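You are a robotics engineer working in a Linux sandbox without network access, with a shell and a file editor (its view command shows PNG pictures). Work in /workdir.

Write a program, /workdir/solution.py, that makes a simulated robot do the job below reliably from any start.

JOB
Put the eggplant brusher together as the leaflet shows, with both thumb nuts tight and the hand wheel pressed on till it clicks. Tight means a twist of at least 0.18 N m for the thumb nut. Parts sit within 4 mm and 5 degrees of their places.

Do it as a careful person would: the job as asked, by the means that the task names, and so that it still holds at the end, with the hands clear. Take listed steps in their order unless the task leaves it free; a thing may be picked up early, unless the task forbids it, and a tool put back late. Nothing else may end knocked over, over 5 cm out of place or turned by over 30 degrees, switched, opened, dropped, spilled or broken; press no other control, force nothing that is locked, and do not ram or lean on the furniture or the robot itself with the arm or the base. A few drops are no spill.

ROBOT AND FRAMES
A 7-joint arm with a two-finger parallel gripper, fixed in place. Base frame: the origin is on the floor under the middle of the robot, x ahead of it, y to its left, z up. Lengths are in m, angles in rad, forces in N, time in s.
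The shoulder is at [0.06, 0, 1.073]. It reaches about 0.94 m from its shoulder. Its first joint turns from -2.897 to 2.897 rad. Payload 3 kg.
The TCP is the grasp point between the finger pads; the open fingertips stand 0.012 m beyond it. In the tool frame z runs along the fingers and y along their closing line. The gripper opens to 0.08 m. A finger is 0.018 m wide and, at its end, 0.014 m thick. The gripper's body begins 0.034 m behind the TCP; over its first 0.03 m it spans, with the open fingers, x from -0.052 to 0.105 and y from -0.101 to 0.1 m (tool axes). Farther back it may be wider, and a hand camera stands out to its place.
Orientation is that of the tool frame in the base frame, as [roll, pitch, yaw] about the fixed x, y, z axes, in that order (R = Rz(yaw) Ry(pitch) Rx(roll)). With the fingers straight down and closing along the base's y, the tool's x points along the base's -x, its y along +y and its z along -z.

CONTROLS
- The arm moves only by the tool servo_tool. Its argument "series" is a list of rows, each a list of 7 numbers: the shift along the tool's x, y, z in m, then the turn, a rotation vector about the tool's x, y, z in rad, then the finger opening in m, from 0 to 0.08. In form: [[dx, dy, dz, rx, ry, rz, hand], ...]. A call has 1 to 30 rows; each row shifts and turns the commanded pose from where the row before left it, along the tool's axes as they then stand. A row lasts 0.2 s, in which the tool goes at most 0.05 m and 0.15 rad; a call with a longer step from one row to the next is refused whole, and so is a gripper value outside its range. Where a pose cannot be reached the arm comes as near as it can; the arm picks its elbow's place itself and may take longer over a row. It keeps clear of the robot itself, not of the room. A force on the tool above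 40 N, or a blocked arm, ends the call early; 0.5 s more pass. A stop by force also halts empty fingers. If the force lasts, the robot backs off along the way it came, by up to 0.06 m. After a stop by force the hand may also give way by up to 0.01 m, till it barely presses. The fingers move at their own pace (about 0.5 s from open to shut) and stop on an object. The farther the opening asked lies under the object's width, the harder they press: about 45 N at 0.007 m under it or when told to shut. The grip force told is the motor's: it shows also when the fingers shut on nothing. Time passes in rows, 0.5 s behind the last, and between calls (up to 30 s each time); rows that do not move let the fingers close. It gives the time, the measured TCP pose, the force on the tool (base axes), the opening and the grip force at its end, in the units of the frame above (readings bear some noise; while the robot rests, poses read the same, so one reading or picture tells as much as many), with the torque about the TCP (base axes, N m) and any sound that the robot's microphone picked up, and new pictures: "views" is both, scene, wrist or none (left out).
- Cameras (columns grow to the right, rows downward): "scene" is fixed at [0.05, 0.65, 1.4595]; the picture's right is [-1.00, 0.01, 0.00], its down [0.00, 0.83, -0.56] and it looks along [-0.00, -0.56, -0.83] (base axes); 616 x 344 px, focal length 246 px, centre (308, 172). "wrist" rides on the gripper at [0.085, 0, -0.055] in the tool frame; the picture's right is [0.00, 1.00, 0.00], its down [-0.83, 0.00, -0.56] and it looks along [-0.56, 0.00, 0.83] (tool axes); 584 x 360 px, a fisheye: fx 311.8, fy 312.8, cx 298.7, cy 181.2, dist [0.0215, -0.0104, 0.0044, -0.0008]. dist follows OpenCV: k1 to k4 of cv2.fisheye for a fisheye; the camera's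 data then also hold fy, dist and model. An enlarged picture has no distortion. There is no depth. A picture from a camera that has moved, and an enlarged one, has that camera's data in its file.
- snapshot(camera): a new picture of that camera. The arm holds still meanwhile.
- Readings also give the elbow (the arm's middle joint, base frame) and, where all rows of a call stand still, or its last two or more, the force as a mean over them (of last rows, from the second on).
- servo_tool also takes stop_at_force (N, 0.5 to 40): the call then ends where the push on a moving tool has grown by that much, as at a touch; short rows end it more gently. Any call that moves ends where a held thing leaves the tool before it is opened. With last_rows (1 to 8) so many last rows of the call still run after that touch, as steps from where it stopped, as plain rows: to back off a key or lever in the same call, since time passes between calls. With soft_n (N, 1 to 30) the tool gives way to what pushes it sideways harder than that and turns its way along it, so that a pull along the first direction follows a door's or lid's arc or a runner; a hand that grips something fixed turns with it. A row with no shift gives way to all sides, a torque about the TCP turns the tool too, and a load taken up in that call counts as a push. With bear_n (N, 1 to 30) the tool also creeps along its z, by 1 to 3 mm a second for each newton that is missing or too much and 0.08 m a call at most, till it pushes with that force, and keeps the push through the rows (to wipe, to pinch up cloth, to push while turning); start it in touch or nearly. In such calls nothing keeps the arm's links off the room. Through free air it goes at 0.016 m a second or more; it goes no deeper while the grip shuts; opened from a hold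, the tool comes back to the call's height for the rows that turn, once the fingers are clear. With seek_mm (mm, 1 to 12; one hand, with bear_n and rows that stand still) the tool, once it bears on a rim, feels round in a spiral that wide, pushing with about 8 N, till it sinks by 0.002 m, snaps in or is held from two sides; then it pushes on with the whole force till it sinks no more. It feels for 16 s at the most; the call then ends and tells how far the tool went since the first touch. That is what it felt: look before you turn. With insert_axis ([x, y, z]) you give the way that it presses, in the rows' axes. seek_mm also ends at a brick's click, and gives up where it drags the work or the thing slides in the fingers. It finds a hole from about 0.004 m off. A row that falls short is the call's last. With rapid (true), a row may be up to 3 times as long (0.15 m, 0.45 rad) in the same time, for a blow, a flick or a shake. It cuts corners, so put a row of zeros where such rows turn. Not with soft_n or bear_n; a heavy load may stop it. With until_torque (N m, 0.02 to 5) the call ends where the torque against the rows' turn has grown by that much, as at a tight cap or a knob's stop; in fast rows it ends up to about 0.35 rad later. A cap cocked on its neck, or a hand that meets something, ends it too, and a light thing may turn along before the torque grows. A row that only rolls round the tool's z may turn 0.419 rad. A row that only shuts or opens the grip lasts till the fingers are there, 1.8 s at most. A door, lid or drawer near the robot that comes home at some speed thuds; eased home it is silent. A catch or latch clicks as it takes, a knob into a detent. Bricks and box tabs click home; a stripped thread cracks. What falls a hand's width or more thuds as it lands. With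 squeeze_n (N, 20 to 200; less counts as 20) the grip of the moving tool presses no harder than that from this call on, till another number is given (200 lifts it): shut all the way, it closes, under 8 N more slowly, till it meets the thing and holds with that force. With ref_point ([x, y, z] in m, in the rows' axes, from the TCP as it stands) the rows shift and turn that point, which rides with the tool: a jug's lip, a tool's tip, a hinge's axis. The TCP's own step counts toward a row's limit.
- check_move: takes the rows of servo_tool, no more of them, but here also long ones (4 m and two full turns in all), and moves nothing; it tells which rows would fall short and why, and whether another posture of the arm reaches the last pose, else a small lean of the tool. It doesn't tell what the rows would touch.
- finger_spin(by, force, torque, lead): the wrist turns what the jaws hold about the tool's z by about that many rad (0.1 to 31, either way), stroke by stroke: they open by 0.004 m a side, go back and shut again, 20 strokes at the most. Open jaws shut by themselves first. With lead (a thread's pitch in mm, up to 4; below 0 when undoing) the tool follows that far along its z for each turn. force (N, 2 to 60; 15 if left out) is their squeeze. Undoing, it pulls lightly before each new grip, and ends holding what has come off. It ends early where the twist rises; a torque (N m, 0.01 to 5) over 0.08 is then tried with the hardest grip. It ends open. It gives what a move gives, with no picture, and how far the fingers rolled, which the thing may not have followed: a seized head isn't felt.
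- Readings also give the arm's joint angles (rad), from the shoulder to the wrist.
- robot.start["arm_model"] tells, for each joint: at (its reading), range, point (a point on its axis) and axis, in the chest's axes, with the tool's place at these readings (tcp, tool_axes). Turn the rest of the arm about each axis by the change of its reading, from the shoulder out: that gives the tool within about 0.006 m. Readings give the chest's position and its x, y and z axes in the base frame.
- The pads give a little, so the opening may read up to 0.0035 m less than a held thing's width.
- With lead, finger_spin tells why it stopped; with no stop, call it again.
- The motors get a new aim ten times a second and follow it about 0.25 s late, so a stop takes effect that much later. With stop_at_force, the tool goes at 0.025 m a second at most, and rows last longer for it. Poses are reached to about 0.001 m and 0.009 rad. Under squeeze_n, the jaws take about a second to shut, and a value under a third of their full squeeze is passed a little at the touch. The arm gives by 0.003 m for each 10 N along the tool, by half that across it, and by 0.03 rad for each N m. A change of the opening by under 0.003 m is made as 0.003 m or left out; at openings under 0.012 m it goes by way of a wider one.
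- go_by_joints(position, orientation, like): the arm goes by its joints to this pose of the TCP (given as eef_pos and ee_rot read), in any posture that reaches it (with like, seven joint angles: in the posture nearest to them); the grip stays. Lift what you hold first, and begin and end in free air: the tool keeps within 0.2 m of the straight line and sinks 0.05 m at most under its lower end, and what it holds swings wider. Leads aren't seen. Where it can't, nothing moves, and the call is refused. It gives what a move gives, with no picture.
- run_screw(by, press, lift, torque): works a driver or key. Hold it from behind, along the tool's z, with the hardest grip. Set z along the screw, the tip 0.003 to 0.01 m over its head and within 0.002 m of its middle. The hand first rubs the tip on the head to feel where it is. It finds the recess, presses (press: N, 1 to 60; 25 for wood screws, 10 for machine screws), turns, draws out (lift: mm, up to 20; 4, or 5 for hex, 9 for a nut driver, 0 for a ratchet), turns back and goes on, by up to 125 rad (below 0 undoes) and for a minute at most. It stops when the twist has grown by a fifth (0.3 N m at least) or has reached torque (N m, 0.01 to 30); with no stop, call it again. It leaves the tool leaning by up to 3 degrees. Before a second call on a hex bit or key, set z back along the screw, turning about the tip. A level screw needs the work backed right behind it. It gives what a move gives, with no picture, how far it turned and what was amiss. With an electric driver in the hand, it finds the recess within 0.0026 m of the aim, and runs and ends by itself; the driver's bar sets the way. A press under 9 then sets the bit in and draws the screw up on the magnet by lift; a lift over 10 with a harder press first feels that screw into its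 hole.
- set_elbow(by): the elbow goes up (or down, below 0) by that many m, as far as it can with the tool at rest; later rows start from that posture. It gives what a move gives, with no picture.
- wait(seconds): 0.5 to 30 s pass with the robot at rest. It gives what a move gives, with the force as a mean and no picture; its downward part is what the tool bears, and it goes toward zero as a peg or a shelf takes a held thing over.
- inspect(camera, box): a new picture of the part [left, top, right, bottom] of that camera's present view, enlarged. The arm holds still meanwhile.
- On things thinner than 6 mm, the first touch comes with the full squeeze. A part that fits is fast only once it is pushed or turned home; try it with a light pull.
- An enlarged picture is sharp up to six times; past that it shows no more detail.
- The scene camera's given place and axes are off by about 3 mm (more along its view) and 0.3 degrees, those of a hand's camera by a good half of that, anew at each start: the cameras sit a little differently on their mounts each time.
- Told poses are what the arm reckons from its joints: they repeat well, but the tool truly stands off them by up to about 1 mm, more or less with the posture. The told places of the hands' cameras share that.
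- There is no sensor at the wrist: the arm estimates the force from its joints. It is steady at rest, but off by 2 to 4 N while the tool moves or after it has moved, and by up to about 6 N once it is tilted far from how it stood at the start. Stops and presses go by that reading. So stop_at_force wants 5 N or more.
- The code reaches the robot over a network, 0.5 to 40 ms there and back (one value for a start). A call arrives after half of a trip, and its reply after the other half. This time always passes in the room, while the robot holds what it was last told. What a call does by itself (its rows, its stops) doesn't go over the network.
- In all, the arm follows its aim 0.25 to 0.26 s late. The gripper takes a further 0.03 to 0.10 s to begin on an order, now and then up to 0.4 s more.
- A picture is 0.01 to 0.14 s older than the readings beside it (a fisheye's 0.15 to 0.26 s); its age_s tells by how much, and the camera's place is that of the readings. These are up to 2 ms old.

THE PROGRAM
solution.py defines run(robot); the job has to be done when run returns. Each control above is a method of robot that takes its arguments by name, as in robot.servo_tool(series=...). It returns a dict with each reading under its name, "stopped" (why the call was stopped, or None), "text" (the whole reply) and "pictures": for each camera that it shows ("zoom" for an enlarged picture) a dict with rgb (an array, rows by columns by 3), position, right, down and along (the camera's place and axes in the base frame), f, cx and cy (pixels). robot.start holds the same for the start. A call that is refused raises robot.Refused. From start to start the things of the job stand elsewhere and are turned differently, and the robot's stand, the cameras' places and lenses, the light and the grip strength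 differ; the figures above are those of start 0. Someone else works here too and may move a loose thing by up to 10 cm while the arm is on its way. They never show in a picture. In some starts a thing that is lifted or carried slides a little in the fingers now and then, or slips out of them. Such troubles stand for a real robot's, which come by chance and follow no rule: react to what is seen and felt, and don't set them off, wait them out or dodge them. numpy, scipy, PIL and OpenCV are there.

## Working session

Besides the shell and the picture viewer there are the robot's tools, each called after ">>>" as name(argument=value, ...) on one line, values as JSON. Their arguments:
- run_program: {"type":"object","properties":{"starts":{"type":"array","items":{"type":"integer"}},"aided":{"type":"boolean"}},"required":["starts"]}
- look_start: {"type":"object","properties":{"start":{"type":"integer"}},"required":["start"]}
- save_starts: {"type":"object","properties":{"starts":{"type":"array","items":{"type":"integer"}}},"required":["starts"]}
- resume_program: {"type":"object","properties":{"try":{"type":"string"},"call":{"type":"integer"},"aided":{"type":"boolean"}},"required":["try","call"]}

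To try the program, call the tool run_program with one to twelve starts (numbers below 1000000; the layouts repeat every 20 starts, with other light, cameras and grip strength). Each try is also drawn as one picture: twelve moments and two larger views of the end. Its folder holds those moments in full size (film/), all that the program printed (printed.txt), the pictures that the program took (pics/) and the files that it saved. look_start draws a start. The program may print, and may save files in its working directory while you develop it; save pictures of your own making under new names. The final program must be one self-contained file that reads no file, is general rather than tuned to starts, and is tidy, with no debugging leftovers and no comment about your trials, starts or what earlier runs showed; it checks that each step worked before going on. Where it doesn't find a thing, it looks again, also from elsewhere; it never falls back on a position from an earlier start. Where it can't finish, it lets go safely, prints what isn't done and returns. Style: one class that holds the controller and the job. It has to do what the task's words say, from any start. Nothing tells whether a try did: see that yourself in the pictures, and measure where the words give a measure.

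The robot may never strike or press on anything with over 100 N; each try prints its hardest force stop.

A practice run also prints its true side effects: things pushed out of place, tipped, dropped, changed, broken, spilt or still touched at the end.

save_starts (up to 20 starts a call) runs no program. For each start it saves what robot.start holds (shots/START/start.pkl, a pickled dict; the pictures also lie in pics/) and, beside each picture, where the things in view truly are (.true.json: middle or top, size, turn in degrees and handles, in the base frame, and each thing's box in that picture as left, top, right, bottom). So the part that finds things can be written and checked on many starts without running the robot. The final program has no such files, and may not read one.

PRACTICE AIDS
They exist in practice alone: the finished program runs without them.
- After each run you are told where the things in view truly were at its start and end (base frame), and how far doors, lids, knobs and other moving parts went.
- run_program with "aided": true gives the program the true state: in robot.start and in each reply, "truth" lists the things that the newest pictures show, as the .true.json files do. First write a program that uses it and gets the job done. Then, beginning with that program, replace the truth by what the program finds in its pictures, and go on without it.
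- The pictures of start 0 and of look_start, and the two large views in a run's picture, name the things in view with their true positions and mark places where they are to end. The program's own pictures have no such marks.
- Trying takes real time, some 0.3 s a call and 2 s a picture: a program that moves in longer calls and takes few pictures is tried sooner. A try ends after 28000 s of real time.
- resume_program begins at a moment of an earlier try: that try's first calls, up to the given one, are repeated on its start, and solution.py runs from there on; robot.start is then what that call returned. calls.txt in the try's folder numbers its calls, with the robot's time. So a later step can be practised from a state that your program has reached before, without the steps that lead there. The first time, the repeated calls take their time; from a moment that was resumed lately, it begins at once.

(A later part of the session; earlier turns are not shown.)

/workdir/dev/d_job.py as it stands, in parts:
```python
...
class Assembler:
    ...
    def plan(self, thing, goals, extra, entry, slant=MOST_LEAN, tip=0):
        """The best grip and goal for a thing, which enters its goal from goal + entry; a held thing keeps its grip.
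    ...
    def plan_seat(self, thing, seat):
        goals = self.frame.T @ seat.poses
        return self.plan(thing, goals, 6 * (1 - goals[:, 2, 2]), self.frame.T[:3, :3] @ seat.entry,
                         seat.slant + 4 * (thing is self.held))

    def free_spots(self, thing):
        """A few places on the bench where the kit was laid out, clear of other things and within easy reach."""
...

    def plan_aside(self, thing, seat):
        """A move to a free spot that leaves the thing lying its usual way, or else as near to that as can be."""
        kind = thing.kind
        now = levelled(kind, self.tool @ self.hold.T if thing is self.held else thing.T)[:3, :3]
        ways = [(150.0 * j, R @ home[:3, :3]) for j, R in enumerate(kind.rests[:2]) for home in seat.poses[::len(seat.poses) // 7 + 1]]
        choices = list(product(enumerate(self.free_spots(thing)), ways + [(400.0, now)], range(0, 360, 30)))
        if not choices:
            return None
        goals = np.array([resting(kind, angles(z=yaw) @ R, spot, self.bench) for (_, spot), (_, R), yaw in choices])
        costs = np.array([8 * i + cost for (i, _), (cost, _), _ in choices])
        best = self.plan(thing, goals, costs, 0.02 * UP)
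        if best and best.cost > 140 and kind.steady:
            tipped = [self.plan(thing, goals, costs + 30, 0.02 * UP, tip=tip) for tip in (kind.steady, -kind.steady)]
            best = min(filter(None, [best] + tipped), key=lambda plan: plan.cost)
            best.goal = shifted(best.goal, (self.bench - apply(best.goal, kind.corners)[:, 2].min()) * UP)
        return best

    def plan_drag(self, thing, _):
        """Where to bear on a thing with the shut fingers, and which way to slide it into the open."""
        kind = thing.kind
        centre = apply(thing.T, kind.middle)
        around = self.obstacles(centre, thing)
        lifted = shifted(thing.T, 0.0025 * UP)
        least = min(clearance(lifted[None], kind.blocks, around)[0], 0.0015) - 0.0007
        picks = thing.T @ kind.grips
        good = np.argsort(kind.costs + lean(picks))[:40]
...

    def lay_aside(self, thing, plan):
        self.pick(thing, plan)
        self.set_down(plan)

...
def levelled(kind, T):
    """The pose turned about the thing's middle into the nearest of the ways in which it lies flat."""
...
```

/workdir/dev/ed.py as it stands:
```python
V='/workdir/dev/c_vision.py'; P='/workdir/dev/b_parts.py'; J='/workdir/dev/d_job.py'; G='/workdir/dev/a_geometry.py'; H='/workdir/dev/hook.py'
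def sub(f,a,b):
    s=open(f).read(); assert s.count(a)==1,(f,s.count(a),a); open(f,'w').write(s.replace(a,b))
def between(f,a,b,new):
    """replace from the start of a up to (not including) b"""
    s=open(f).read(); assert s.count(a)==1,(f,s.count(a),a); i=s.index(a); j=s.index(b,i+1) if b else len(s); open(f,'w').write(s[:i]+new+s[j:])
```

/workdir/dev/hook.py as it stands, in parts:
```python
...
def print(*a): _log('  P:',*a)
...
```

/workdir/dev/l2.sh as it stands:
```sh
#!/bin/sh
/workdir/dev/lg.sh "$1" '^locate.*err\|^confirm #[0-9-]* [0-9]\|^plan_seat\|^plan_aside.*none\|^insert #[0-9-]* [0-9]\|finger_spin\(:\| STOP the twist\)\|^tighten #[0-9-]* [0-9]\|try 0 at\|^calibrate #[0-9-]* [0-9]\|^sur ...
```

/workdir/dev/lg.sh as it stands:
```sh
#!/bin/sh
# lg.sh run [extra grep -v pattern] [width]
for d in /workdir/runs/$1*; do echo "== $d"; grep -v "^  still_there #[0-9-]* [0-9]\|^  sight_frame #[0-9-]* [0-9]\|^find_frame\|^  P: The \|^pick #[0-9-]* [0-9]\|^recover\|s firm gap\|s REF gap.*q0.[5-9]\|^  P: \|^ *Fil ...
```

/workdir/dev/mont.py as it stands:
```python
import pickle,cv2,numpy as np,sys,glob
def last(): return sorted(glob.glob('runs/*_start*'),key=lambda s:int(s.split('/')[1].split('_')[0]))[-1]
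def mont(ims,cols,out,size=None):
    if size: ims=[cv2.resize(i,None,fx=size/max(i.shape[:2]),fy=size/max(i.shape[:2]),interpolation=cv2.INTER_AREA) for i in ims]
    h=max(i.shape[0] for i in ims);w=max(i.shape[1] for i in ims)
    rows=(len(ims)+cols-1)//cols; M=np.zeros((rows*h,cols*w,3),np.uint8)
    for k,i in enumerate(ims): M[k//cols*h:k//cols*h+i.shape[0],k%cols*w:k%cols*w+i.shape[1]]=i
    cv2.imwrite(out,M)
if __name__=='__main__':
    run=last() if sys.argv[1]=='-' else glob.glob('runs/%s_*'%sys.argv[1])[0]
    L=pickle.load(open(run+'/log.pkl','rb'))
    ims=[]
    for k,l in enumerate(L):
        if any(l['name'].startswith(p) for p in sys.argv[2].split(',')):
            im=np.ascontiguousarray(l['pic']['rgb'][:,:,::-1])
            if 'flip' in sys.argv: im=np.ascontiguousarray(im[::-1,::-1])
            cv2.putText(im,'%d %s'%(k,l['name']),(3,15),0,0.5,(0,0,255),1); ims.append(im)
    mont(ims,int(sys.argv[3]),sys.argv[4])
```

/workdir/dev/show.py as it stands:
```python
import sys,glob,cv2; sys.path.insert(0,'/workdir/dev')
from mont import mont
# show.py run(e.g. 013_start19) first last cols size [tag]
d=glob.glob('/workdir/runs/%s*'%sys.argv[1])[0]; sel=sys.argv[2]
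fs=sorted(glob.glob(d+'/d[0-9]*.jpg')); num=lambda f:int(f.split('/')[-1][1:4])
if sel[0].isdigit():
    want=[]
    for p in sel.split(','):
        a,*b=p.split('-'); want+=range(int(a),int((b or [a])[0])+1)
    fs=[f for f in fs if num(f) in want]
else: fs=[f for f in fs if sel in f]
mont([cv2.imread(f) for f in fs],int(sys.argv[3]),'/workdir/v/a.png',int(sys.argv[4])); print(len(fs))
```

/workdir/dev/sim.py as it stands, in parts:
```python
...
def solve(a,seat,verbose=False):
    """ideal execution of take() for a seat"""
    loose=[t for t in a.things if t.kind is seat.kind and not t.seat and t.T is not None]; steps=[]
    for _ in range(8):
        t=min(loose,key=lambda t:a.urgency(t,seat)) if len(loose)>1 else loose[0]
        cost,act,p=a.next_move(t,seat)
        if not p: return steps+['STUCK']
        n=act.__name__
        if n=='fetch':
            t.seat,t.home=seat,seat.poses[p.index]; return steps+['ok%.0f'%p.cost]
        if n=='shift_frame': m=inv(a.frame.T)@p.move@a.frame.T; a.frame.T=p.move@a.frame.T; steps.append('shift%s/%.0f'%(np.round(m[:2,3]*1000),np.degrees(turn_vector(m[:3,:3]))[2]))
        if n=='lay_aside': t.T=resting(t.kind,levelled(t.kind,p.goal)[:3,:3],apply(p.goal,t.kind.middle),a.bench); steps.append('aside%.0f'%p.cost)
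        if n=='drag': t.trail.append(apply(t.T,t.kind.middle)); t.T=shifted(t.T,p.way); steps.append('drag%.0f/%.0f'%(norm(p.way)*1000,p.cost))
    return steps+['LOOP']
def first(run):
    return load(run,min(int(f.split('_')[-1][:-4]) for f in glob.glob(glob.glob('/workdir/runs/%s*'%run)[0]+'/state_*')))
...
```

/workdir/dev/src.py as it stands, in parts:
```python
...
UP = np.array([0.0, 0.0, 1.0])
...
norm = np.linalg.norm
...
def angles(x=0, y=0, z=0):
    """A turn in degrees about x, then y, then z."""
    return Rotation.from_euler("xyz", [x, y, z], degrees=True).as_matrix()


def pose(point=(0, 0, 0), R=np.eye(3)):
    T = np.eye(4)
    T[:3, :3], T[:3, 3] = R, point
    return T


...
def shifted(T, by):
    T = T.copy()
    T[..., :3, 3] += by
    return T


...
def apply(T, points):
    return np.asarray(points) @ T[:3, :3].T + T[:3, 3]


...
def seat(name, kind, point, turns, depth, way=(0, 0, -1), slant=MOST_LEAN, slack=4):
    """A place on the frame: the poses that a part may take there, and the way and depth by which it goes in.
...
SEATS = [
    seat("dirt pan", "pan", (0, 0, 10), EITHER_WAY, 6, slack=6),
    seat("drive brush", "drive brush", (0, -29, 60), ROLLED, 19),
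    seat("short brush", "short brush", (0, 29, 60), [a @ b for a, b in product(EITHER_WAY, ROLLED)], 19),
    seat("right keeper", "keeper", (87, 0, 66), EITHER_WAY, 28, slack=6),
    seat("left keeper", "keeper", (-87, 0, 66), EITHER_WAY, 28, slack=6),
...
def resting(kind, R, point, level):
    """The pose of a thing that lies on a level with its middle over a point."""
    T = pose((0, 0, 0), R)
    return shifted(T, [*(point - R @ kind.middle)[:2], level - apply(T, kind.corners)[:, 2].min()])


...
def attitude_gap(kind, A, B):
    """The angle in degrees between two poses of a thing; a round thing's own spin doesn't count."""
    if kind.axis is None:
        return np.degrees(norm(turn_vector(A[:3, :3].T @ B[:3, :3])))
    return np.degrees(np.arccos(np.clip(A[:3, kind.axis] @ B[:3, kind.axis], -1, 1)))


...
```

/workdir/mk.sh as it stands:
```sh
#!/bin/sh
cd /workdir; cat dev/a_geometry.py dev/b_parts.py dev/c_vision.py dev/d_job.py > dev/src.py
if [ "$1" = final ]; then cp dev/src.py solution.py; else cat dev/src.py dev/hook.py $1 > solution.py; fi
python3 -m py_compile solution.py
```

View /workdir/v/b.png

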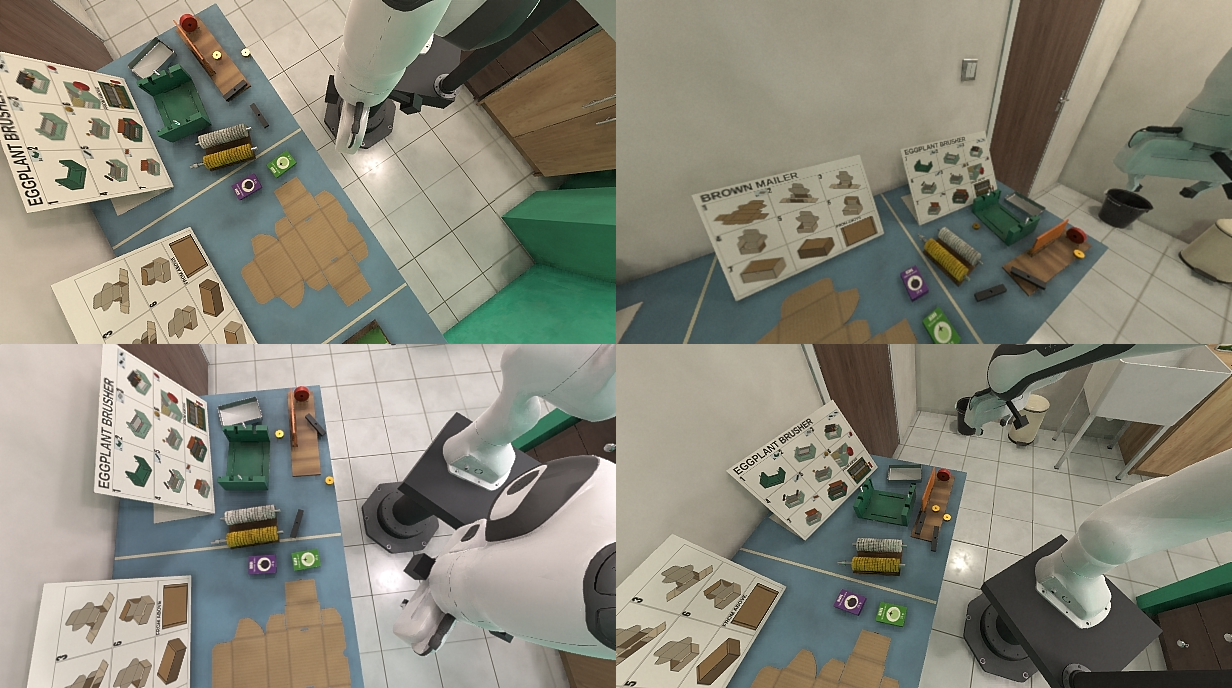

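```bash
cd /workdir && cat > /tmp/t1.py <<'E'
exec(open('/workdir/dev/sim.py').read().split("if __name__")[0])
a=first('025_start221'); t=[t for t in a.things if t.name=='pan'][0]; s=SEATS[0]; T0=t.T
for p in a.free_spots(t):
    row=[]
    for yaw in range(0,180,15):
        G=resting(t.kind,angles(z=yaw),p,a.bench); t.T=T0
        q=a.plan(t,G[None],np.zeros(1),0.02*UP); t.T=G; t0=time.time(); r=a.plan_seat(t,s)
        row.append('%d:%s/%s'%(yaw,q and int(q.cost),r and int(r.cost)))
    print(row,time.time()-t0)
E
python3 /tmp/t1.py
```

```text
['0:None/9', '15:None/9', '30:None/9', '45:None/16', '60:None/24', '75:35/39', '90:35/None', '105:56/None', '120:None/None', '135:None/None', '150:None/40', '165:None/24'] 0.18898534774780273
['0:49/24', '15:None/32', '30:None/None', '45:None/46', '60:56/None', '75:56/None', '90:None/24', '105:None/9', '120:None/9', '135:None/9', '150:None/16', '165:None/24'] 0.21271491050720215
```

```bash
cd /workdir && cat > /tmp/e.py <<'E'
exec(open('/workdir/dev/ed.py').read())
between(J,'''    def plan_aside(self, thing, seat):''','''    def plan_drag(''','''    def serves(self, thing, T, seat):
        """Whether a thing could be taken for its seat if it lay at a pose."""
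        truth = thing.T, self.held
        thing.T, self.held = T, None
        plan = self.plan_seat(thing, seat)
        thing.T, self.held = truth
        return plan is not None

    def plan_aside(self, thing, seat):
        """A move to a free spot from which the thing can be taken for its seat, or else as near to that as can be."""
        kind = thing.kind
        now = levelled(kind, self.tool @ self.hold.T if thing is self.held else thing.T)[:3, :3]
        homes = seat.poses[:1] if kind.axis != 0 else seat.poses[::len(seat.poses) // 7 + 1]
        ways = [(150.0 * j, R @ home[:3, :3]) for j, R in enumerate(kind.rests[:2]) for home in homes]
        choices = list(product(enumerate(self.free_spots(thing)), ways + [(400.0, now)],
                               range(0, 360, 30 if kind.axis == 0 else 15)))
        if not choices:
            return None
        goals = np.array([resting(kind, angles(z=yaw) @ R, spot, self.bench) for (_, spot), (_, R), yaw in choices])
        costs = np.array([8 * i + cost for (i, _), (cost, _), _ in choices])
        plans = [self.plan(thing, goals, costs, 0.02 * UP)]
        while plans[-1] and costs[plans[-1].index] < 150 and len(plans) < 12:
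            goal = plans[-1].goal
            if self.serves(thing, goal, seat):
                return plans[-1]
            costs[[norm((T - goal)[:3, 3]) < 0.02 and attitude_gap(kind, T, goal) < 5 for T in goals]] = np.inf
            plans.append(self.plan(thing, goals, costs, 0.02 * UP))
        if len(plans) > 1:
            return plans[len(thing.trail) % (len(plans) - 1)]
        if not plans[0] or not kind.steady:
            return plans[0]
        plans += [self.plan(thing, goals, costs + 30, 0.02 * UP, tip=tip) for tip in (kind.steady, -kind.steady)]
        best = min(filter(None, plans), key=lambda plan: plan.cost)
        best.goal = shifted(best.goal, (self.bench - apply(best.goal, kind.corners)[:, 2].min()) * UP)
        return best

''')
sub(J,'''    def lay_aside(self, thing, plan):
''','''    def lay_aside(self, thing, plan):
        thing.trail.append(apply(thing.T, thing.kind.middle))
''')
sub('/workdir/dev/sim.py',"if n=='lay_aside': t.T=","if n=='lay_aside': t.trail.append(apply(t.T,t.kind.middle)); t.T=")
E
python3 /tmp/e.py; (python3 dev/sim.py 031_start247 031_start248 031_start249 031_start250 031_start251 031_start252 > /tmp/s1.txt &  python3 dev/sim.py 025_start221 025_start222 025_start223 025_start224 025_start225 025_start226 029_start241 > /tmp/s2.txt; wait); cat /tmp/s1.txt /tmp/s2.txt
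```

```text
031_start247 ['ok10', 'ok3', 'ok30', 'ok23', 'drag80/-17 ok20', 'ok11', 'ok11', 'ok23', 'ok1'] 15s
031_start248 ['ok25', 'ok2', 'ok33', 'ok8', 'ok100', 'ok12', 'drag65/-11 ok12', 'ok16', 'ok0'] 12s
031_start249 ['ok10', 'ok2', 'ok34', 'ok9', 'drag65/-35 ok7', 'ok9', 'ok32', 'ok16', 'ok1'] 12s
031_start250 ['ok10', 'ok2', 'ok18', 'ok15', 'drag110/-2 ok32', 'ok11', 'aside60 ok0', 'ok19', 'ok1'] 13s
031_start251 ['ok23', 'ok2', 'ok29', 'ok7', 'aside65 ok6', 'ok34', 'drag50/-22 aside43 ok0', 'ok24', 'ok0'] 17s
031_start252 ['ok45', 'ok2', 'ok15', 'ok7', 'aside38 ok6', 'ok4', 'aside39 ok0', 'ok18', 'ok49'] 9s
025_start221 ['aside36 ok40', 'ok2', 'ok15', 'ok7', 'ok26', 'ok11', 'ok45', 'ok31', 'shift[ -9. -31.]/13 ok1'] 8s
025_start222 ['ok11', 'ok2', 'ok27', 'ok7', 'drag110/-27 ok30', 'ok2', 'ok15', 'ok16', 'ok0'] 10s
025_start223 ['ok10', 'ok2', 'ok15', 'ok7', 'shift[ 20. -20.]/-3 shift[ 8. -3.]/-1 ok70', 'ok10', 'drag95/-14 aside38 ok0', 'shift[-43.  23.]/-3 ok18', 'ok0'] 21s
025_start224 ['ok10', 'ok2', 'ok33', 'ok6', 'drag140/-5 ok19', 'ok13', 'ok57', 'ok16', 'shift[ -3. -17.]/-8 ok0'] 11s
025_start225 ['ok10', 'ok2', 'ok32', 'ok6', 'drag65/-5 aside256 ok60', 'ok6', 'ok11', 'ok24', 'ok0'] 7s
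025_start226 ['ok10', 'ok2', 'ok23', 'ok8', 'ok40', 'ok10', 'aside23 ok0', 'ok16', 'ok0'] 9s
029_start241 ['aside41 ok38', 'ok2', 'ok15', 'ok8', 'ok27', 'ok9', 'ok27', 'ok35', 'shift[ -9. -31.]/13 ok1'] 11s
```

```bash
cd /workdir && ./mk.sh
```

```text
(no output)
```

>>> run_program(starts=[261,263,264,265,268,272], aided=true)

```text
start 261: the program ran to its end; ended at 956 s after 444 calls; force stops 0; side effects: none; picture: runs/032_start261/film.png
truly, at the start (base frame, m): brusher frame middle [0.695, 0.426, 0.791], turned -53.0 degrees; dirt pan middle [0.835, 0.281, 0.751], turned 63.0 degrees; drive brush middle [0.504, 0.562, 0.769], turned -62.0 degrees; short brush middle [0.522, 0.495, 0.769], turned -62.0 degrees; bearing keeper middle [0.527, 0.335, 0.758], turned 144.0 degrees; bearing keeper middle [0.432, 0.401, 0.75], turned -135.0 degrees; splash guard middle [0.678, 0.234, 0.79], turned -42.0 degrees; thumb nut middle [0.529, 0.191, 0.748], turned 116.0 degrees; thumb nut middle [0.618, 0.225, 0.756], turned 143.0 degrees; hand wheel middle [0.736, 0.137, 0.775], turned -132.0 degrees; roller rest middle [0.506, 0.525, 0.747], turned -62.0 degrees; fittings board middle [0.641, 0.226, 0.752], turned -42.0 degrees; seed packet middle [0.326, 0.544, 0.749], turned -41.0 degrees; seed packet middle [0.418, 0.636, 0.749], turned -48.0 degrees; brown mailer right inner wall middle [0.282, 0.623, 0.741], turned to -0.0 degrees (shut 90.0, open 0.0)
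truly, at the end (base frame, m): brusher frame middle [0.668, 0.415, 0.791], turned -39.0 degrees; dirt pan middle [0.668, 0.415, 0.761], turned 141.0 degrees; drive brush middle [0.661, 0.384, 0.801], turned -129.0 degrees; short brush middle [0.687, 0.438, 0.801], turned 51.0 degrees; bearing keeper middle [0.6, 0.469, 0.817], turned 142.0 degrees; bearing keeper middle [0.736, 0.361, 0.817], turned -39.0 degrees; splash guard middle [0.706, 0.462, 0.812], turned 141.0 degrees; thumb nut middle [0.736, 0.361, 0.835], turned -88.0 degrees; thumb nut middle [0.6, 0.47, 0.835], turned -50.0 degrees; hand wheel middle [0.74, 0.32, 0.801], turned -129.0 degrees; brusher leaflet middle [0.856, 0.583, 0.873], turned -50.0 degrees; fittings board middle [0.641, 0.226, 0.752], turned -42.0 degrees; roller rest middle [0.506, 0.525, 0.747], turned -62.0 degrees
truly, parts that move: brown mailer right inner wall turns from 90 (shut) to 0 (open) degrees: -0 at the start, -0 to -0 on the way, -0 at the end; brown mailer right wall top turns from 90 (shut) to 0 (open) degrees: -0 at the start, -0 to -0 on the way, -0 at the end; brown mailer right back ear turns from 90 (shut) to 0 (open) degrees: 0 at the start, 0 to 0 on the way, 0 at the end; brown mailer right outer wall turns from 90 (shut) to 0 (open) degrees: -0 at the start, -0 to -0 on the way, -0 at the end

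start 263: the program ran to its end; ended at 1073 s after 505 calls; force stops 0; side effects: none; picture: runs/032_start263/film.png
truly, at the start (base frame, m): brusher frame middle [0.619, 0.47, 0.791], turned -138.0 degrees; dirt pan middle [0.733, 0.365, 0.751], turned -132.0 degrees; drive brush middle [0.402, 0.678, 0.769], turned -33.0 degrees; short brush middle [0.45, 0.628, 0.769], turned -33.0 degrees; bearing keeper middle [0.392, 0.426, 0.758], turned -20.0 degrees; bearing keeper middle [0.331, 0.531, 0.75], turned 30.0 degrees; splash guard middle [0.533, 0.338, 0.79], turned -49.0 degrees; thumb nut middle [0.562, 0.568, 0.748], turned -136.0 degrees; thumb nut middle [0.51, 0.249, 0.756], turned -177.0 degrees; hand wheel middle [0.578, 0.234, 0.775], turned -139.0 degrees; fittings board middle [0.495, 0.334, 0.752], turned -49.0 degrees; roller rest middle [0.421, 0.647, 0.747], turned -33.0 degrees; seed packet middle [0.22, 0.65, 0.749], turned -41.0 degrees
truly, at the end (base frame, m): brusher frame middle [0.633, 0.478, 0.791], turned -153.0 degrees; dirt pan middle [0.633, 0.478, 0.761], turned 27.0 degrees; drive brush middle [0.607, 0.498, 0.801], turned 118.0 degrees; short brush middle [0.646, 0.453, 0.801], turned -62.0 degrees; bearing keeper middle [0.711, 0.518, 0.817], turned 27.0 degrees; bearing keeper middle [0.556, 0.439, 0.817], turned 31.0 degrees; splash guard middle [0.66, 0.425, 0.812], turned 27.0 degrees; thumb nut middle [0.71, 0.518, 0.835], turned 140.0 degrees; thumb nut middle [0.555, 0.438, 0.835], turned -150.0 degrees; hand wheel middle [0.517, 0.451, 0.801], turned -62.0 degrees; fittings board middle [0.495, 0.334, 0.752], turned -49.0 degrees; brusher leaflet middle [0.735, 0.685, 0.873], turned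 -49.0 degrees
truly, parts that move: brown mailer right inner wall turns from 90 (shut) to 0 (open) degrees: -0 at the start, -0 to -0 on the way, -0 at the end; brown mailer right wall top turns from 90 (shut) to 0 (open) degrees: -0 at the start, -0 to -0 on the way, -0 at the end; brown mailer right back ear turns from 90 (shut) to 0 (open) degrees: 0 at the start, 0 to 0 on the way, 0 at the end

start 264: the program ran to its end; ended at 1278 s after 585 calls; force stops 0; side effects: none; picture: runs/032_start264/film.png
truly, at the start (base frame, m): brusher frame middle [0.619, 0.496, 0.791], turned -54.0 degrees; dirt pan middle [0.742, 0.324, 0.751], turned -42.0 degrees; drive brush middle [0.444, 0.636, 0.769], turned -41.0 degrees; short brush middle [0.485, 0.58, 0.769], turned -41.0 degrees; bearing keeper middle [0.453, 0.354, 0.758], turned 122.0 degrees; bearing keeper middle [0.493, 0.275, 0.758], turned 18.0 degrees; splash guard middle [0.551, 0.286, 0.79], turned -46.0 degrees; thumb nut middle [0.335, 0.483, 0.748], turned -141.0 degrees; thumb nut middle [0.693, 0.242, 0.748], turned -36.0 degrees; hand wheel middle [0.601, 0.184, 0.775], turned -136.0 degrees; fittings board middle [0.513, 0.28, 0.752], turned -46.0 degrees; roller rest middle [0.459, 0.603, 0.747], turned -41.0 degrees
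truly, at the end (base frame, m): brusher frame middle [0.606, 0.485, 0.791], turned -62.0 degrees; dirt pan middle [0.605, 0.485, 0.761], turned -62.0 degrees; drive brush middle [0.587, 0.459, 0.801], turned -152.0 degrees; short brush middle [0.632, 0.499, 0.801], turned -152.0 degrees; bearing keeper middle [0.646, 0.409, 0.817], turned 118.0 degrees; bearing keeper middle [0.566, 0.562, 0.817], turned -62.0 degrees; splash guard middle [0.655, 0.522, 0.825], turned 119.0 degrees; thumb nut middle [0.646, 0.408, 0.835], turned 150.0 degrees; thumb nut middle [0.565, 0.562, 0.835], turned 102.0 degrees; hand wheel middle [0.635, 0.369, 0.801], turned -152.0 degrees; brusher leaflet middle [0.719, 0.703, 0.873], turned -42.0 degrees; fittings board middle [0.514, 0.281, 0.752], turned -46.0 degrees; roller rest middle [0.459, 0.602, 0.747], turned -41.0 degrees
truly, parts that move: brown mailer right inner wall turns from 90 (shut) to 0 (open) degrees: -0 at the start, -0 to -0 on the way, -0 at the end; brown mailer right wall top turns from 90 (shut) to 0 (open) degrees: -0 at the start, -0 to -0 on the way, -0 at the end; brown mailer right outer wall turns from 90 (shut) to 0 (open) degrees: -0 at the start, -0 to -0 on the way, -0 at the end; brown mailer right front ear turns from 90 (shut) to 0 (open) degrees: -0 at the start, -0 to -0 on the way, -0 at the end; brown mailer right back ear turns from 90 (shut) to 0 (open) degrees: 0 at the start, 0 to 0 on the way, 0 at the end

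start 265: the program ran to its end; ended at 1095 s after 529 calls; force stops 0; side effects: none; picture: runs/032_start265/film.png
truly, at the start (base frame, m): brusher frame middle [0.639, 0.369, 0.791], turned -50.0 degrees; dirt pan middle [0.78, 0.231, 0.751], turned 148.0 degrees; drive brush middle [0.451, 0.511, 0.769], turned -38.0 degrees; short brush middle [0.495, 0.456, 0.769], turned -38.0 degrees; bearing keeper middle [0.385, 0.33, 0.75], turned -88.0 degrees; bearing keeper middle [0.533, 0.332, 0.749], turned -117.0 degrees; splash guard middle [0.605, 0.195, 0.79], turned -45.0 degrees; thumb nut middle [0.566, 0.085, 0.748], turned -140.0 degrees; thumb nut middle [0.703, 0.052, 0.748], turned 55.0 degrees; hand wheel middle [0.657, 0.094, 0.775], turned -135.0 degrees; fittings board middle [0.568, 0.189, 0.752], turned -45.0 degrees
truly, at the end (base frame, m): brusher frame middle [0.638, 0.369, 0.791], turned -50.0 degrees; dirt pan middle [0.639, 0.369, 0.761], turned -50.0 degrees; drive brush middle [0.625, 0.339, 0.801], turned -140.0 degrees; short brush middle [0.66, 0.389, 0.801], turned -140.0 degrees; bearing keeper middle [0.695, 0.303, 0.817], turned -50.0 degrees; bearing keeper middle [0.582, 0.436, 0.817], turned -49.0 degrees; splash guard middle [0.684, 0.408, 0.812], turned 130.0 degrees; thumb nut middle [0.694, 0.303, 0.835], turned -138.0 degrees; thumb nut middle [0.582, 0.435, 0.835], turned 76.0 degrees; hand wheel middle [0.691, 0.262, 0.801], turned -140.0 degrees; brusher leaflet middle [0.763, 0.595, 0.873], turned -55.0 degrees; fittings board middle [0.568, 0.189, 0.752], turned -45.0 degrees; roller rest middle [0.47, 0.476, 0.747], turned -38.0 degrees
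truly, parts that move: brown mailer right inner wall turns from 90 (shut) to 0 (open) degrees: -0 at the start, -0 to -0 on the way, -0 at the end; brown mailer right wall top turns from 90 (shut) to 0 (open) degrees: -0 at the start, -0 to -0 on the way, -0 at the end; brown mailer right outer wall turns from 90 (shut) to 0 (open) degrees: -0 at the start, -0 to -0 on the way, -0 at the end; brown mailer right lid wing turns from 90 (shut) to 0 (open) degrees: 0 at the start, 0 to 0 on the way, 0 at the end; brown mailer right back ear turns from 90 (shut) to 0 (open) degrees: 0 at the start, 0 to 0 on the way, 0 at the end; brown mailer lid turns from 90 (shut) to 0 (open) degrees: -0 at the start, -0 to -0 on the way, -0 at the end

start 268: the program ran to its end; ended at 1323 s after 610 calls; force stops 0; side effects: br wheel on the floor; picture: runs/032_start268/film.png
truly, at the start (base frame, m): brusher frame middle [0.605, 0.487, 0.791], turned -51.0 degrees; dirt pan middle [0.754, 0.364, 0.751], turned 56.0 degrees; drive brush middle [0.431, 0.673, 0.769], turned -43.0 degrees; short brush middle [0.471, 0.616, 0.769], turned -43.0 degrees; bearing keeper middle [0.517, 0.239, 0.754], turned 80.0 degrees; bearing keeper middle [0.346, 0.546, 0.75], turned 22.0 degrees; splash guard middle [0.576, 0.284, 0.79], turned -47.0 degrees; thumb nut middle [0.592, 0.341, 0.748], turned 29.0 degrees; thumb nut middle [0.354, 0.37, 0.748], turned -127.0 degrees; hand wheel middle [0.624, 0.181, 0.775], turned -137.0 degrees; fittings board middle [0.538, 0.279, 0.752], turned -47.0 degrees
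truly, at the end (base frame, m): brusher frame middle [0.604, 0.487, 0.791], turned -51.0 degrees; dirt pan middle [0.604, 0.486, 0.761], turned -52.0 degrees; drive brush middle [0.591, 0.457, 0.801], turned -142.0 degrees; short brush middle [0.627, 0.505, 0.801], turned 38.0 degrees; bearing keeper middle [0.55, 0.555, 0.817], turned 129.0 degrees; bearing keeper middle [0.658, 0.42, 0.817], turned 129.0 degrees; thumb nut middle [0.55, 0.555, 0.835], turned 179.0 degrees; thumb nut middle [0.659, 0.419, 0.835], turned 178.0 degrees; seed packet middle [0.347, 0.706, 0.749], turned -48.0 degrees; seed packet middle [0.255, 0.614, 0.749], turned -41.0 degrees; roller rest middle [0.446, 0.639, 0.747], turned -43.0 degrees; brown mailer right inner wall middle [0.211, 0.694, 0.741], turned to -0.0 degrees (shut 90.0, open 0.0); brown mailer right wall top middle [0.188, 0.717, 0.741], turned to -0.0 degrees (shut 90.0, open 0.0); brown mailer right outer wall middle [0.164, 0.741, 0.741], turned to -0.0 degrees (shut 90.0, open 0.0); brown mailer right back ear middle [0.21, 0.805, 0.741], turned to 0.0 degrees (shut 90.0, open 0.0); brown mailer right lid wing middle [0.261, 0.866, 0.741], turned to 0.0 degrees (shut 90.0, open 0.0)
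truly, parts that move: light switch rocker turns from -7 (shut) to 7 (open) degrees: 7 at the start, 7 to 7 on the way, 7 at the end; second light switch rocker turns from -7 (shut) to 7 (open) degrees: 7 at the start, 7 to 7 on the way, 7 at the end; brown mailer right inner wall turns from 90 (shut) to 0 (open) degrees: -0 at the start, -0 to -0 on the way, -0 at the end; brown mailer right wall top turns from 90 (shut) to 0 (open) degrees: -0 at the start, -0 to -0 on the way, -0 at the end; brown mailer right back ear turns from 90 (shut) to 0 (open) degrees: 0 at the start, 0 to 0 on the way, 0 at the end; brown mailer right outer wall turns from 90 (shut) to 0 (open) degrees: -0 at the start, -0 to -0 on the way, -0 at the end; brown mailer right front ear turns from 90 (shut) to 0 (open) degrees: -0 at the start, -0 to -0 on the way, -0 at the end; brown mailer back wall turns from 90 (shut) to 0 (open) degrees: -0 at the start, -0 to -0 on the way, -0 at the end

start 272: the program ran to its end; ended at 1434 s after 693 calls; force stops 1, the hardest at 40 N; side effects: none; picture: runs/032_start272/film.png
truly, at the start (base frame, m): brusher frame middle [0.709, 0.395, 0.791], turned -43.0 degrees; dirt pan middle [0.835, 0.253, 0.751], turned 45.0 degrees; drive brush middle [0.481, 0.563, 0.769], turned -57.0 degrees; short brush middle [0.505, 0.498, 0.769], turned -57.0 degrees; bearing keeper middle [0.529, 0.25, 0.758], turned 22.0 degrees; bearing keeper middle [0.416, 0.371, 0.75], turned -85.0 degrees; splash guard middle [0.639, 0.212, 0.79], turned -42.0 degrees; thumb nut middle [0.498, 0.345, 0.752], turned -133.0 degrees; thumb nut middle [0.693, 0.235, 0.748], turned -116.0 degrees; hand wheel middle [0.696, 0.114, 0.775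], turned -132.0 degrees
truly, at the end (base frame, m): brusher frame middle [0.708, 0.394, 0.791], turned -43.0 degrees; dirt pan middle [0.708, 0.394, 0.761], turned -43.0 degrees; drive brush middle [0.698, 0.363, 0.801], turned -133.0 degrees; short brush middle [0.729, 0.415, 0.801], turned -133.0 degrees; bearing keeper middle [0.645, 0.453, 0.817], turned 136.0 degrees; bearing keeper middle [0.772, 0.335, 0.817], turned 137.0 degrees; splash guard middle [0.749, 0.438, 0.812], turned 137.0 degrees; thumb nut middle [0.771, 0.335, 0.835], turned -119.0 degrees; thumb nut middle [0.644, 0.453, 0.835], turned -119.0 degrees; hand wheel middle [0.773, 0.294, 0.801], turned 47.0 degrees; brusher leaflet middle [0.816, 0.626, 0.873], turned -36.0 degrees; fittings board middle [0.602, 0.204, 0.752], turned -42.0 degrees; roller rest middle [0.487, 0.525, 0.747], turned -57.0 degrees
truly, parts that move: brown mailer right inner wall turns from 90 (shut) to 0 (open) degrees: -0 at the start, -0 to -0 on the way, -0 at the end; brown mailer right wall top turns from 90 (shut) to 0 (open) degrees: -0 at the start, -0 to -0 on the way, -0 at the end; brown mailer right outer wall turns from 90 (shut) to 0 (open) degrees: -0 at the start, -0 to -0 on the way, -0 at the end; brown mailer right back ear turns from 90 (shut) to 0 (open) degrees: 0 at the start, 0 to 0 on the way, 0 at the end; brown mailer right front ear turns from 90 (shut) to 0 (open) degrees: -0 at the start, -0 to -0 on the way, -0 at the end; brown mailer right lid wing turns from 90 (shut) to 0 (open) degrees: 0 at the start, 0 to 0 on the way, 0 at the end
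```

```bash
cd /workdir && dev/l2.sh 032 200 | head -150
```

```text
== /workdir/runs/032_start261
plan_aside #39-39 pan cost 35 lean 0/0 at [-70. -20. 19.] margin 12.0/8.0
 check_hold #314-316 SLID gap 24.5 [-1.1 0.1 1.6 | -0.1 -0.8 0.0] q0.99 d73
plan_shift #381-381 worth 10.5 at [-87. -59. 70.] move [-9.3 -31.0 -0.0 | -0.0 0.0 13.4]
calls 444 cpu 54
== /workdir/runs/032_start263
plan_shift #195-195 worth -1.6 at [ 87. -59. 70.] move [20.2 -19.9 -0.1 | -0.0 0.0 -3.4]
plan_shift #222-222 worth 6.4 at [-87. 61. 70.] move [8.4 -3.5 -0.0 | -0.0 -0.0 -1.4]
plan_drag #283-283 way [-78. -17. 0.] lean 0 cost -18
plan_aside #333-333 nut cost 19 lean 8/8 at [-1. 1. 19.] margin 12.0/8.0
plan_shift #401-401 worth 1.9 at [ 87. -59. 70.] move [-50.1 18.7 0.0 | -0.0 0.0 -8.4]
calls 505 cpu 74
== /workdir/runs/032_start264
plan_drag #155-155 way [ -7. -65. 0.] lean 6 cost -6
 #185 servo_tool: the tool went since the first touch: [-0.0014, -0.0004, -0.0242]
plan_drag #203-203 way [-29. 90. 0.] lean 25 cost -33
--- left thumb nut try 1 at #312
locate #312-319 SETBACK the nut is not where it was
--- left thumb nut try 2 at #319
plan_shift #418-418 worth 11.1 at [87. 61. 70.] move [-3.1 -16.8 0.0 | 0.0 -0.0 -8.1]
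 #471 servo_tool: the tool went since the first touch: [0.0002, -0.0004, -0.0263]
 remeasure #482-482 DENIED guard f-0.31 q0.11 seen 1.67
confirm #475-482 SETBACK the splash guard does not sit in its place
 splash guard [-0.5 1.9 0.8 | 0.5 0.6 -2.1] q0.11 f-0.31 seen 1.67 d112
--- splash guard try 1 at #482
locate #482-489 SETBACK the guard is not where it was
--- splash guard try 2 at #489
locate #505-512 SETBACK the guard is not where it was
--- splash guard try 3 at #512
survey #512-540 SETBACK not found: guard
--- splash guard try 4 at #540
survey #540-568 SETBACK not found: guard
--- splash guard try 5 at #568
locate #578-585 SETBACK the guard is not where it was
calls 585 cpu 170
== /workdir/runs/032_start265
plan_drag #150-150 way [-59. 26. 0.] lean 6 cost -9
plan_drag #196-196 way [-59. 26. 0.] lean 6 cost -12
plan_aside #213-213 keeper cost 251 lean 30/60 at [-8. 0. 14.] margin 5.0/8.0
locate #233-240 SETBACK the keeper is not where it was
--- left keeper try 1 at #240
locate #250-257 SETBACK the keeper is not where it was
--- left keeper try 2 at #257
locate #267-274 SETBACK the keeper is not where it was
--- left keeper try 3 at #274
locate #324-331 SETBACK the nut is not where it was
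--- right thumb nut try 1 at #331
locate #384-391 SETBACK the nut is not where it was
--- left thumb nut try 1 at #391
 #431 servo_tool: the tool went since the first touch: [-0.0005, -0.0005, -0.0082]
 check_hold #516-518 SLID gap 5.1 [-1.3 0.1 -0.4 | -0.6 -0.3 0.0] q0.62 d124
calls 529 cpu 72
== /workdir/runs/032_start268
 check_hold #56-58 SLID gap 2.7 [-1.3 -0.5 0.3 | 0.5 0.3 -0.1] q0.94 d9
 #104 servo_tool: the tool went since the first touch: [-0.0015, 0.0011, -0.0006]
plan_drag #155-155 way [-57. 63. 0.] lean 0 cost -13
plan_drag #233-233 way [ 53. -38. 0.] lean 0 cost -18
plan_drag #282-282 way [ 53. -38. 0.] lean 12 cost -17
plan_drag #299-299 way [ 94. -104. 0.] lean 0 cost 1
locate #309-316 SETBACK the nut is not where it was
--- left thumb nut try 1 at #316
 remeasure #326-326 DENIED guard f-0.17 q0.28 seen 1.70
plan_drag #333-333 way [ 84. -93. 0.] lean 12 cost -4
plan_aside #350-350 nut cost 260 lean 30/45 at [-4. 0. -3.] margin 8.0/8.0
 #359 servo_tool: out of reach, approached as far as the arm can: row 9 (row 9: the arm is stretched; short by 0.005 m and 0.0 rad)
 check_hold #366-368 SLID gap 23.8 [-1.2 0.2 2.7 | -0.7 -0.0 0.4] q0.68 d82
plan_aside #380-380 nut cost 99 lean 45/30 at [-6. 0. 16.] margin 12.0/8.0
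 #393 go_by_joints REFUSED it found no way there; nothing moved
 #432 servo_tool: the tool went since the first touch: [-0.0003, -0.0004, -0.0001]
plan_drag #453-453 way [ 32. -14. 0.] lean 0 cost -17
 #462 servo_tool: heard: thud
 #463 servo_tool: heard: thud
locate #463-470 SETBACK the wheel is not where it was
--- hand wheel try 1 at #470
survey #470-498 SETBACK not found: wheel
--- hand wheel try 2 at #498
survey #498-526 SETBACK not found: wheel
--- hand wheel try 3 at #526
survey #526-554 SETBACK not found: wheel
--- hand wheel try 4 at #554
survey #554-582 SETBACK not found: wheel
--- hand wheel try 5 at #582
survey #582-610 SETBACK not found: wheel
calls 610 cpu 111
== /workdir/runs/032_start272
survey #25-53 SETBACK not found: nut
survey #75-103 SETBACK not found: nut
 #123 servo_tool STOP stopped in row 11: the force on the tool passed its limit at 40 N (the readings are from after the stop); the commanded pose is now the measured one
 check_hold #306-308 REF gap 17.2 [-0.7 -0.1 0.8 | -0.0 0.3 0.1] q1.00 d65
plan_drag #330-330 way [ 28. -21. 0.] lean 6 cost -14
plan_drag #378-378 way [20. -4. 0.] lean 12 cost -22
 #407 servo_tool STOP stopped in row 4: the held thing left the tool; the commanded pose is now the measured one
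--- left thumb nut try 1 at #409
survey #409-437 SETBACK not found: nut
--- left thumb nut try 2 at #437
locate #447-454 SETBACK the nut is not where it was
--- left thumb nut try 3 at #454
plan_drag #471-471 way [ 53. -38. 0.] lean 12 cost -17
locate #481-488 SETBACK the nut is not where it was
--- left thumb nut try 4 at #488
survey #488-516 SETBACK not found: nut
--- left thumb nut try 5 at #516
plan_drag #533-533 way [ 33. -37. 0.] lean 22 cost -22
plan_aside #550-550 nut cost 17 lean 4/8 at [-1. -1. 19.] margin 12.0/8.0
 check_hold #672-674 SLID gap 5.0 [-1.3 0.2 0.2 | -0.1 0.9 0.1] q0.62 d156
calls 693 cpu 181
```

```bash
cd /workdir && awk '/--- left thumb nut try 0/,/--- hand wheel try 1/' runs/032_start268/log.txt | sed 's/ [0-9.]*s / /; s/  */ /g' | cut -c1-170 | grep -v "^recover\|^ P:\|^pick\|finger_spin"
```

```text
--- left thumb nut try 0 at #275
locate #275-282 nut tilt 0.0 z -0.0 err [-0.7 0.3 0.9] d65
plan_seat #282-282 nut none
plan_aside #282-282 nut none
plan_drag #282-282 way [ 53. -38. 0.] lean 12 cost -17
 still_there #285-287 [0.4 -0.4 0.0 | 0.0 -0.0 0.0]q1.00 f0.26 seen 0.20 d66
drag #282-292 
locate #292-299 nut tilt 44.5 z 3.9 err [-0. 0.2 -0.5] d68
plan_seat #299-299 nut none
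plan_aside #299-299 nut none
plan_drag #299-299 way [ 94. -104. 0.] lean 0 cost 1
 still_there #302-304 [0.4 0.4 0.5 | -0.0 -0.0 -0.0]q0.76 f0.73 seen 0.82 d69
drag #299-309 
locate #309-316 SETBACK the nut is not where it was
--- left thumb nut try 1 at #316
 remeasure #326-326 DENIED guard f-0.17 q0.28 seen 1.70
survey #316-326 fra:1 gua:31 boa:8 whe:1 nut:28 pac:0 pac:130 d74
locate #326-333 nut tilt 180.0 z 16.0 err [ 22.3 -18.1 -2.1] d76
plan_seat #333-333 nut none
plan_aside #333-333 nut none
plan_drag #333-333 way [ 84. -93. 0.] lean 12 cost -4
 still_there #336-338 [0.5 -1.1 0.1 | 0.0 0.0 0.0]q0.58 f0.96 seen 0.71 d77
drag #333-343 
locate #343-350 nut tilt 180.0 z 16.0 err [-0.6 -1.1 0.9] d79
plan_seat #350-350 nut none
plan_aside #350-350 nut cost 260 lean 30/45 at [-4. 0. -3.] margin 8.0/8.0
 still_there #356-358 [0.2 1.0 0.0 | 0.0 -0.0 -0.0]q0.60 f0.79 seen 1.00 d80
 #359 servo_tool: out of reach, approached as far as the arm can: row 9 (row 9: the arm is stretched; short by 0.005 m and 0.0 rad)
 check_hold #361-363 REF gap 23.8 [-1.6 -0.5 2.1 | 1.2 -0.3 -0.7] q0.79 d81
 check_hold #366-368 SLID gap 23.8 [-1.2 0.2 2.7 | -0.7 -0.0 0.4] q0.68 d82
set_down #364-373 
locate #373-380 nut tilt 90.0 z 13.2 err [-0.5 0.2 2.1] d84
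plan_seat #380-380 nut none
plan_aside #380-380 nut cost 99 lean 45/30 at [-6. 0. 16.] margin 12.0/8.0
 still_there #383-385 [0.0 0.2 -1.5 | 0.5 0.0 0.0]q0.38 f0.69 seen 1.00 d85
 check_hold #388-390 REF gap 24.4 [-0.8 -0.4 0.3 | 0.3 -1.9 -0.3] q0.70 d86
 #393 go_by_joints REFUSED it found no way there; nothing moved
 check_hold #395-397 firm gap 24.4 [-0.3 -0.1 -0.4 | 0.0 -0.0 -0.0] q0.67 d87
set_down #391-402 
locate #402-409 nut tilt 0.0 z -0.0 err [-0. 0.7 0.9] d89
plan_seat #409-409 nut cost 0 lean 0/0 at [ 0. 0. 16.] margin 12.0/8.0
 still_there #412-414 [0.3 0.4 -0.0 | -0.0 0.0 -0.0]q0.74 f0.73 seen 1.00 d90
 check_hold #417-419 REF gap 26.2 [-0.8 -0.4 1.0 | -0.4 0.5 -0.0] q0.77 d91
 sight_frame #423-423 [-0.5 0.8 -0.0 | 0.0 0.0 0.1]q0.76 f0.80 seen 0.83 d92
 check_hold #423-425 firm gap 26.2 [0.4 -0.8 -0.0 | 0.2 -0.8 0.0] q0.83 d93
 check_hold #427-429 firm gap 26.2 [0.1 0.3 -0.2 | -0.0 -0.1 0.0] q0.97 d94
 #432 servo_tool STOP stopped in row 3: it sank and bears again, or is held from two sides; the commanded pose is now the measured one
 #432 servo_tool: the tool went since the first touch: [-0.0003, -0.0004, -0.0001]
insert #430-433 short 7.4 force [-1.8, -0.6, 0.2]
tighten #433-438 
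 sight_frame #446-446 [-0.1 -0.3 0.1 | -0.0 0.0 -0.1]q0.74 f0.86 seen 0.88 d95
confirm #438-446 left thumb nut [-0.1 -0.1 0.5 | 0.2 -0.1 -0.0] q0.82 f0.87 seen 1.94 d97
--- hand wheel try 0 at #446
locate #446-453 wheel tilt 0.0 z 34.8 err [-0.3 -0.2 0.7] d99
plan_seat #453-453 wheel none
plan_aside #453-453 wheel none
plan_drag #453-453 way [ 32. -14. 0.] lean 0 cost -17
 still_there #456-458 [0.6 0.4 -0.0 | 0.0 0.0 -0.2]q0.70 f0.92 seen 0.98 d100
 #462 servo_tool: heard: thud
 #463 servo_tool: heard: thud
drag #453-463 
locate #463-470 SETBACK the wheel is not where it was
--- hand wheel try 1 at #470
```

```bash
cd /workdir && python3 dev/show.py 032_start268 66-71,74-79,98-100 4 330
```

```text
15
```

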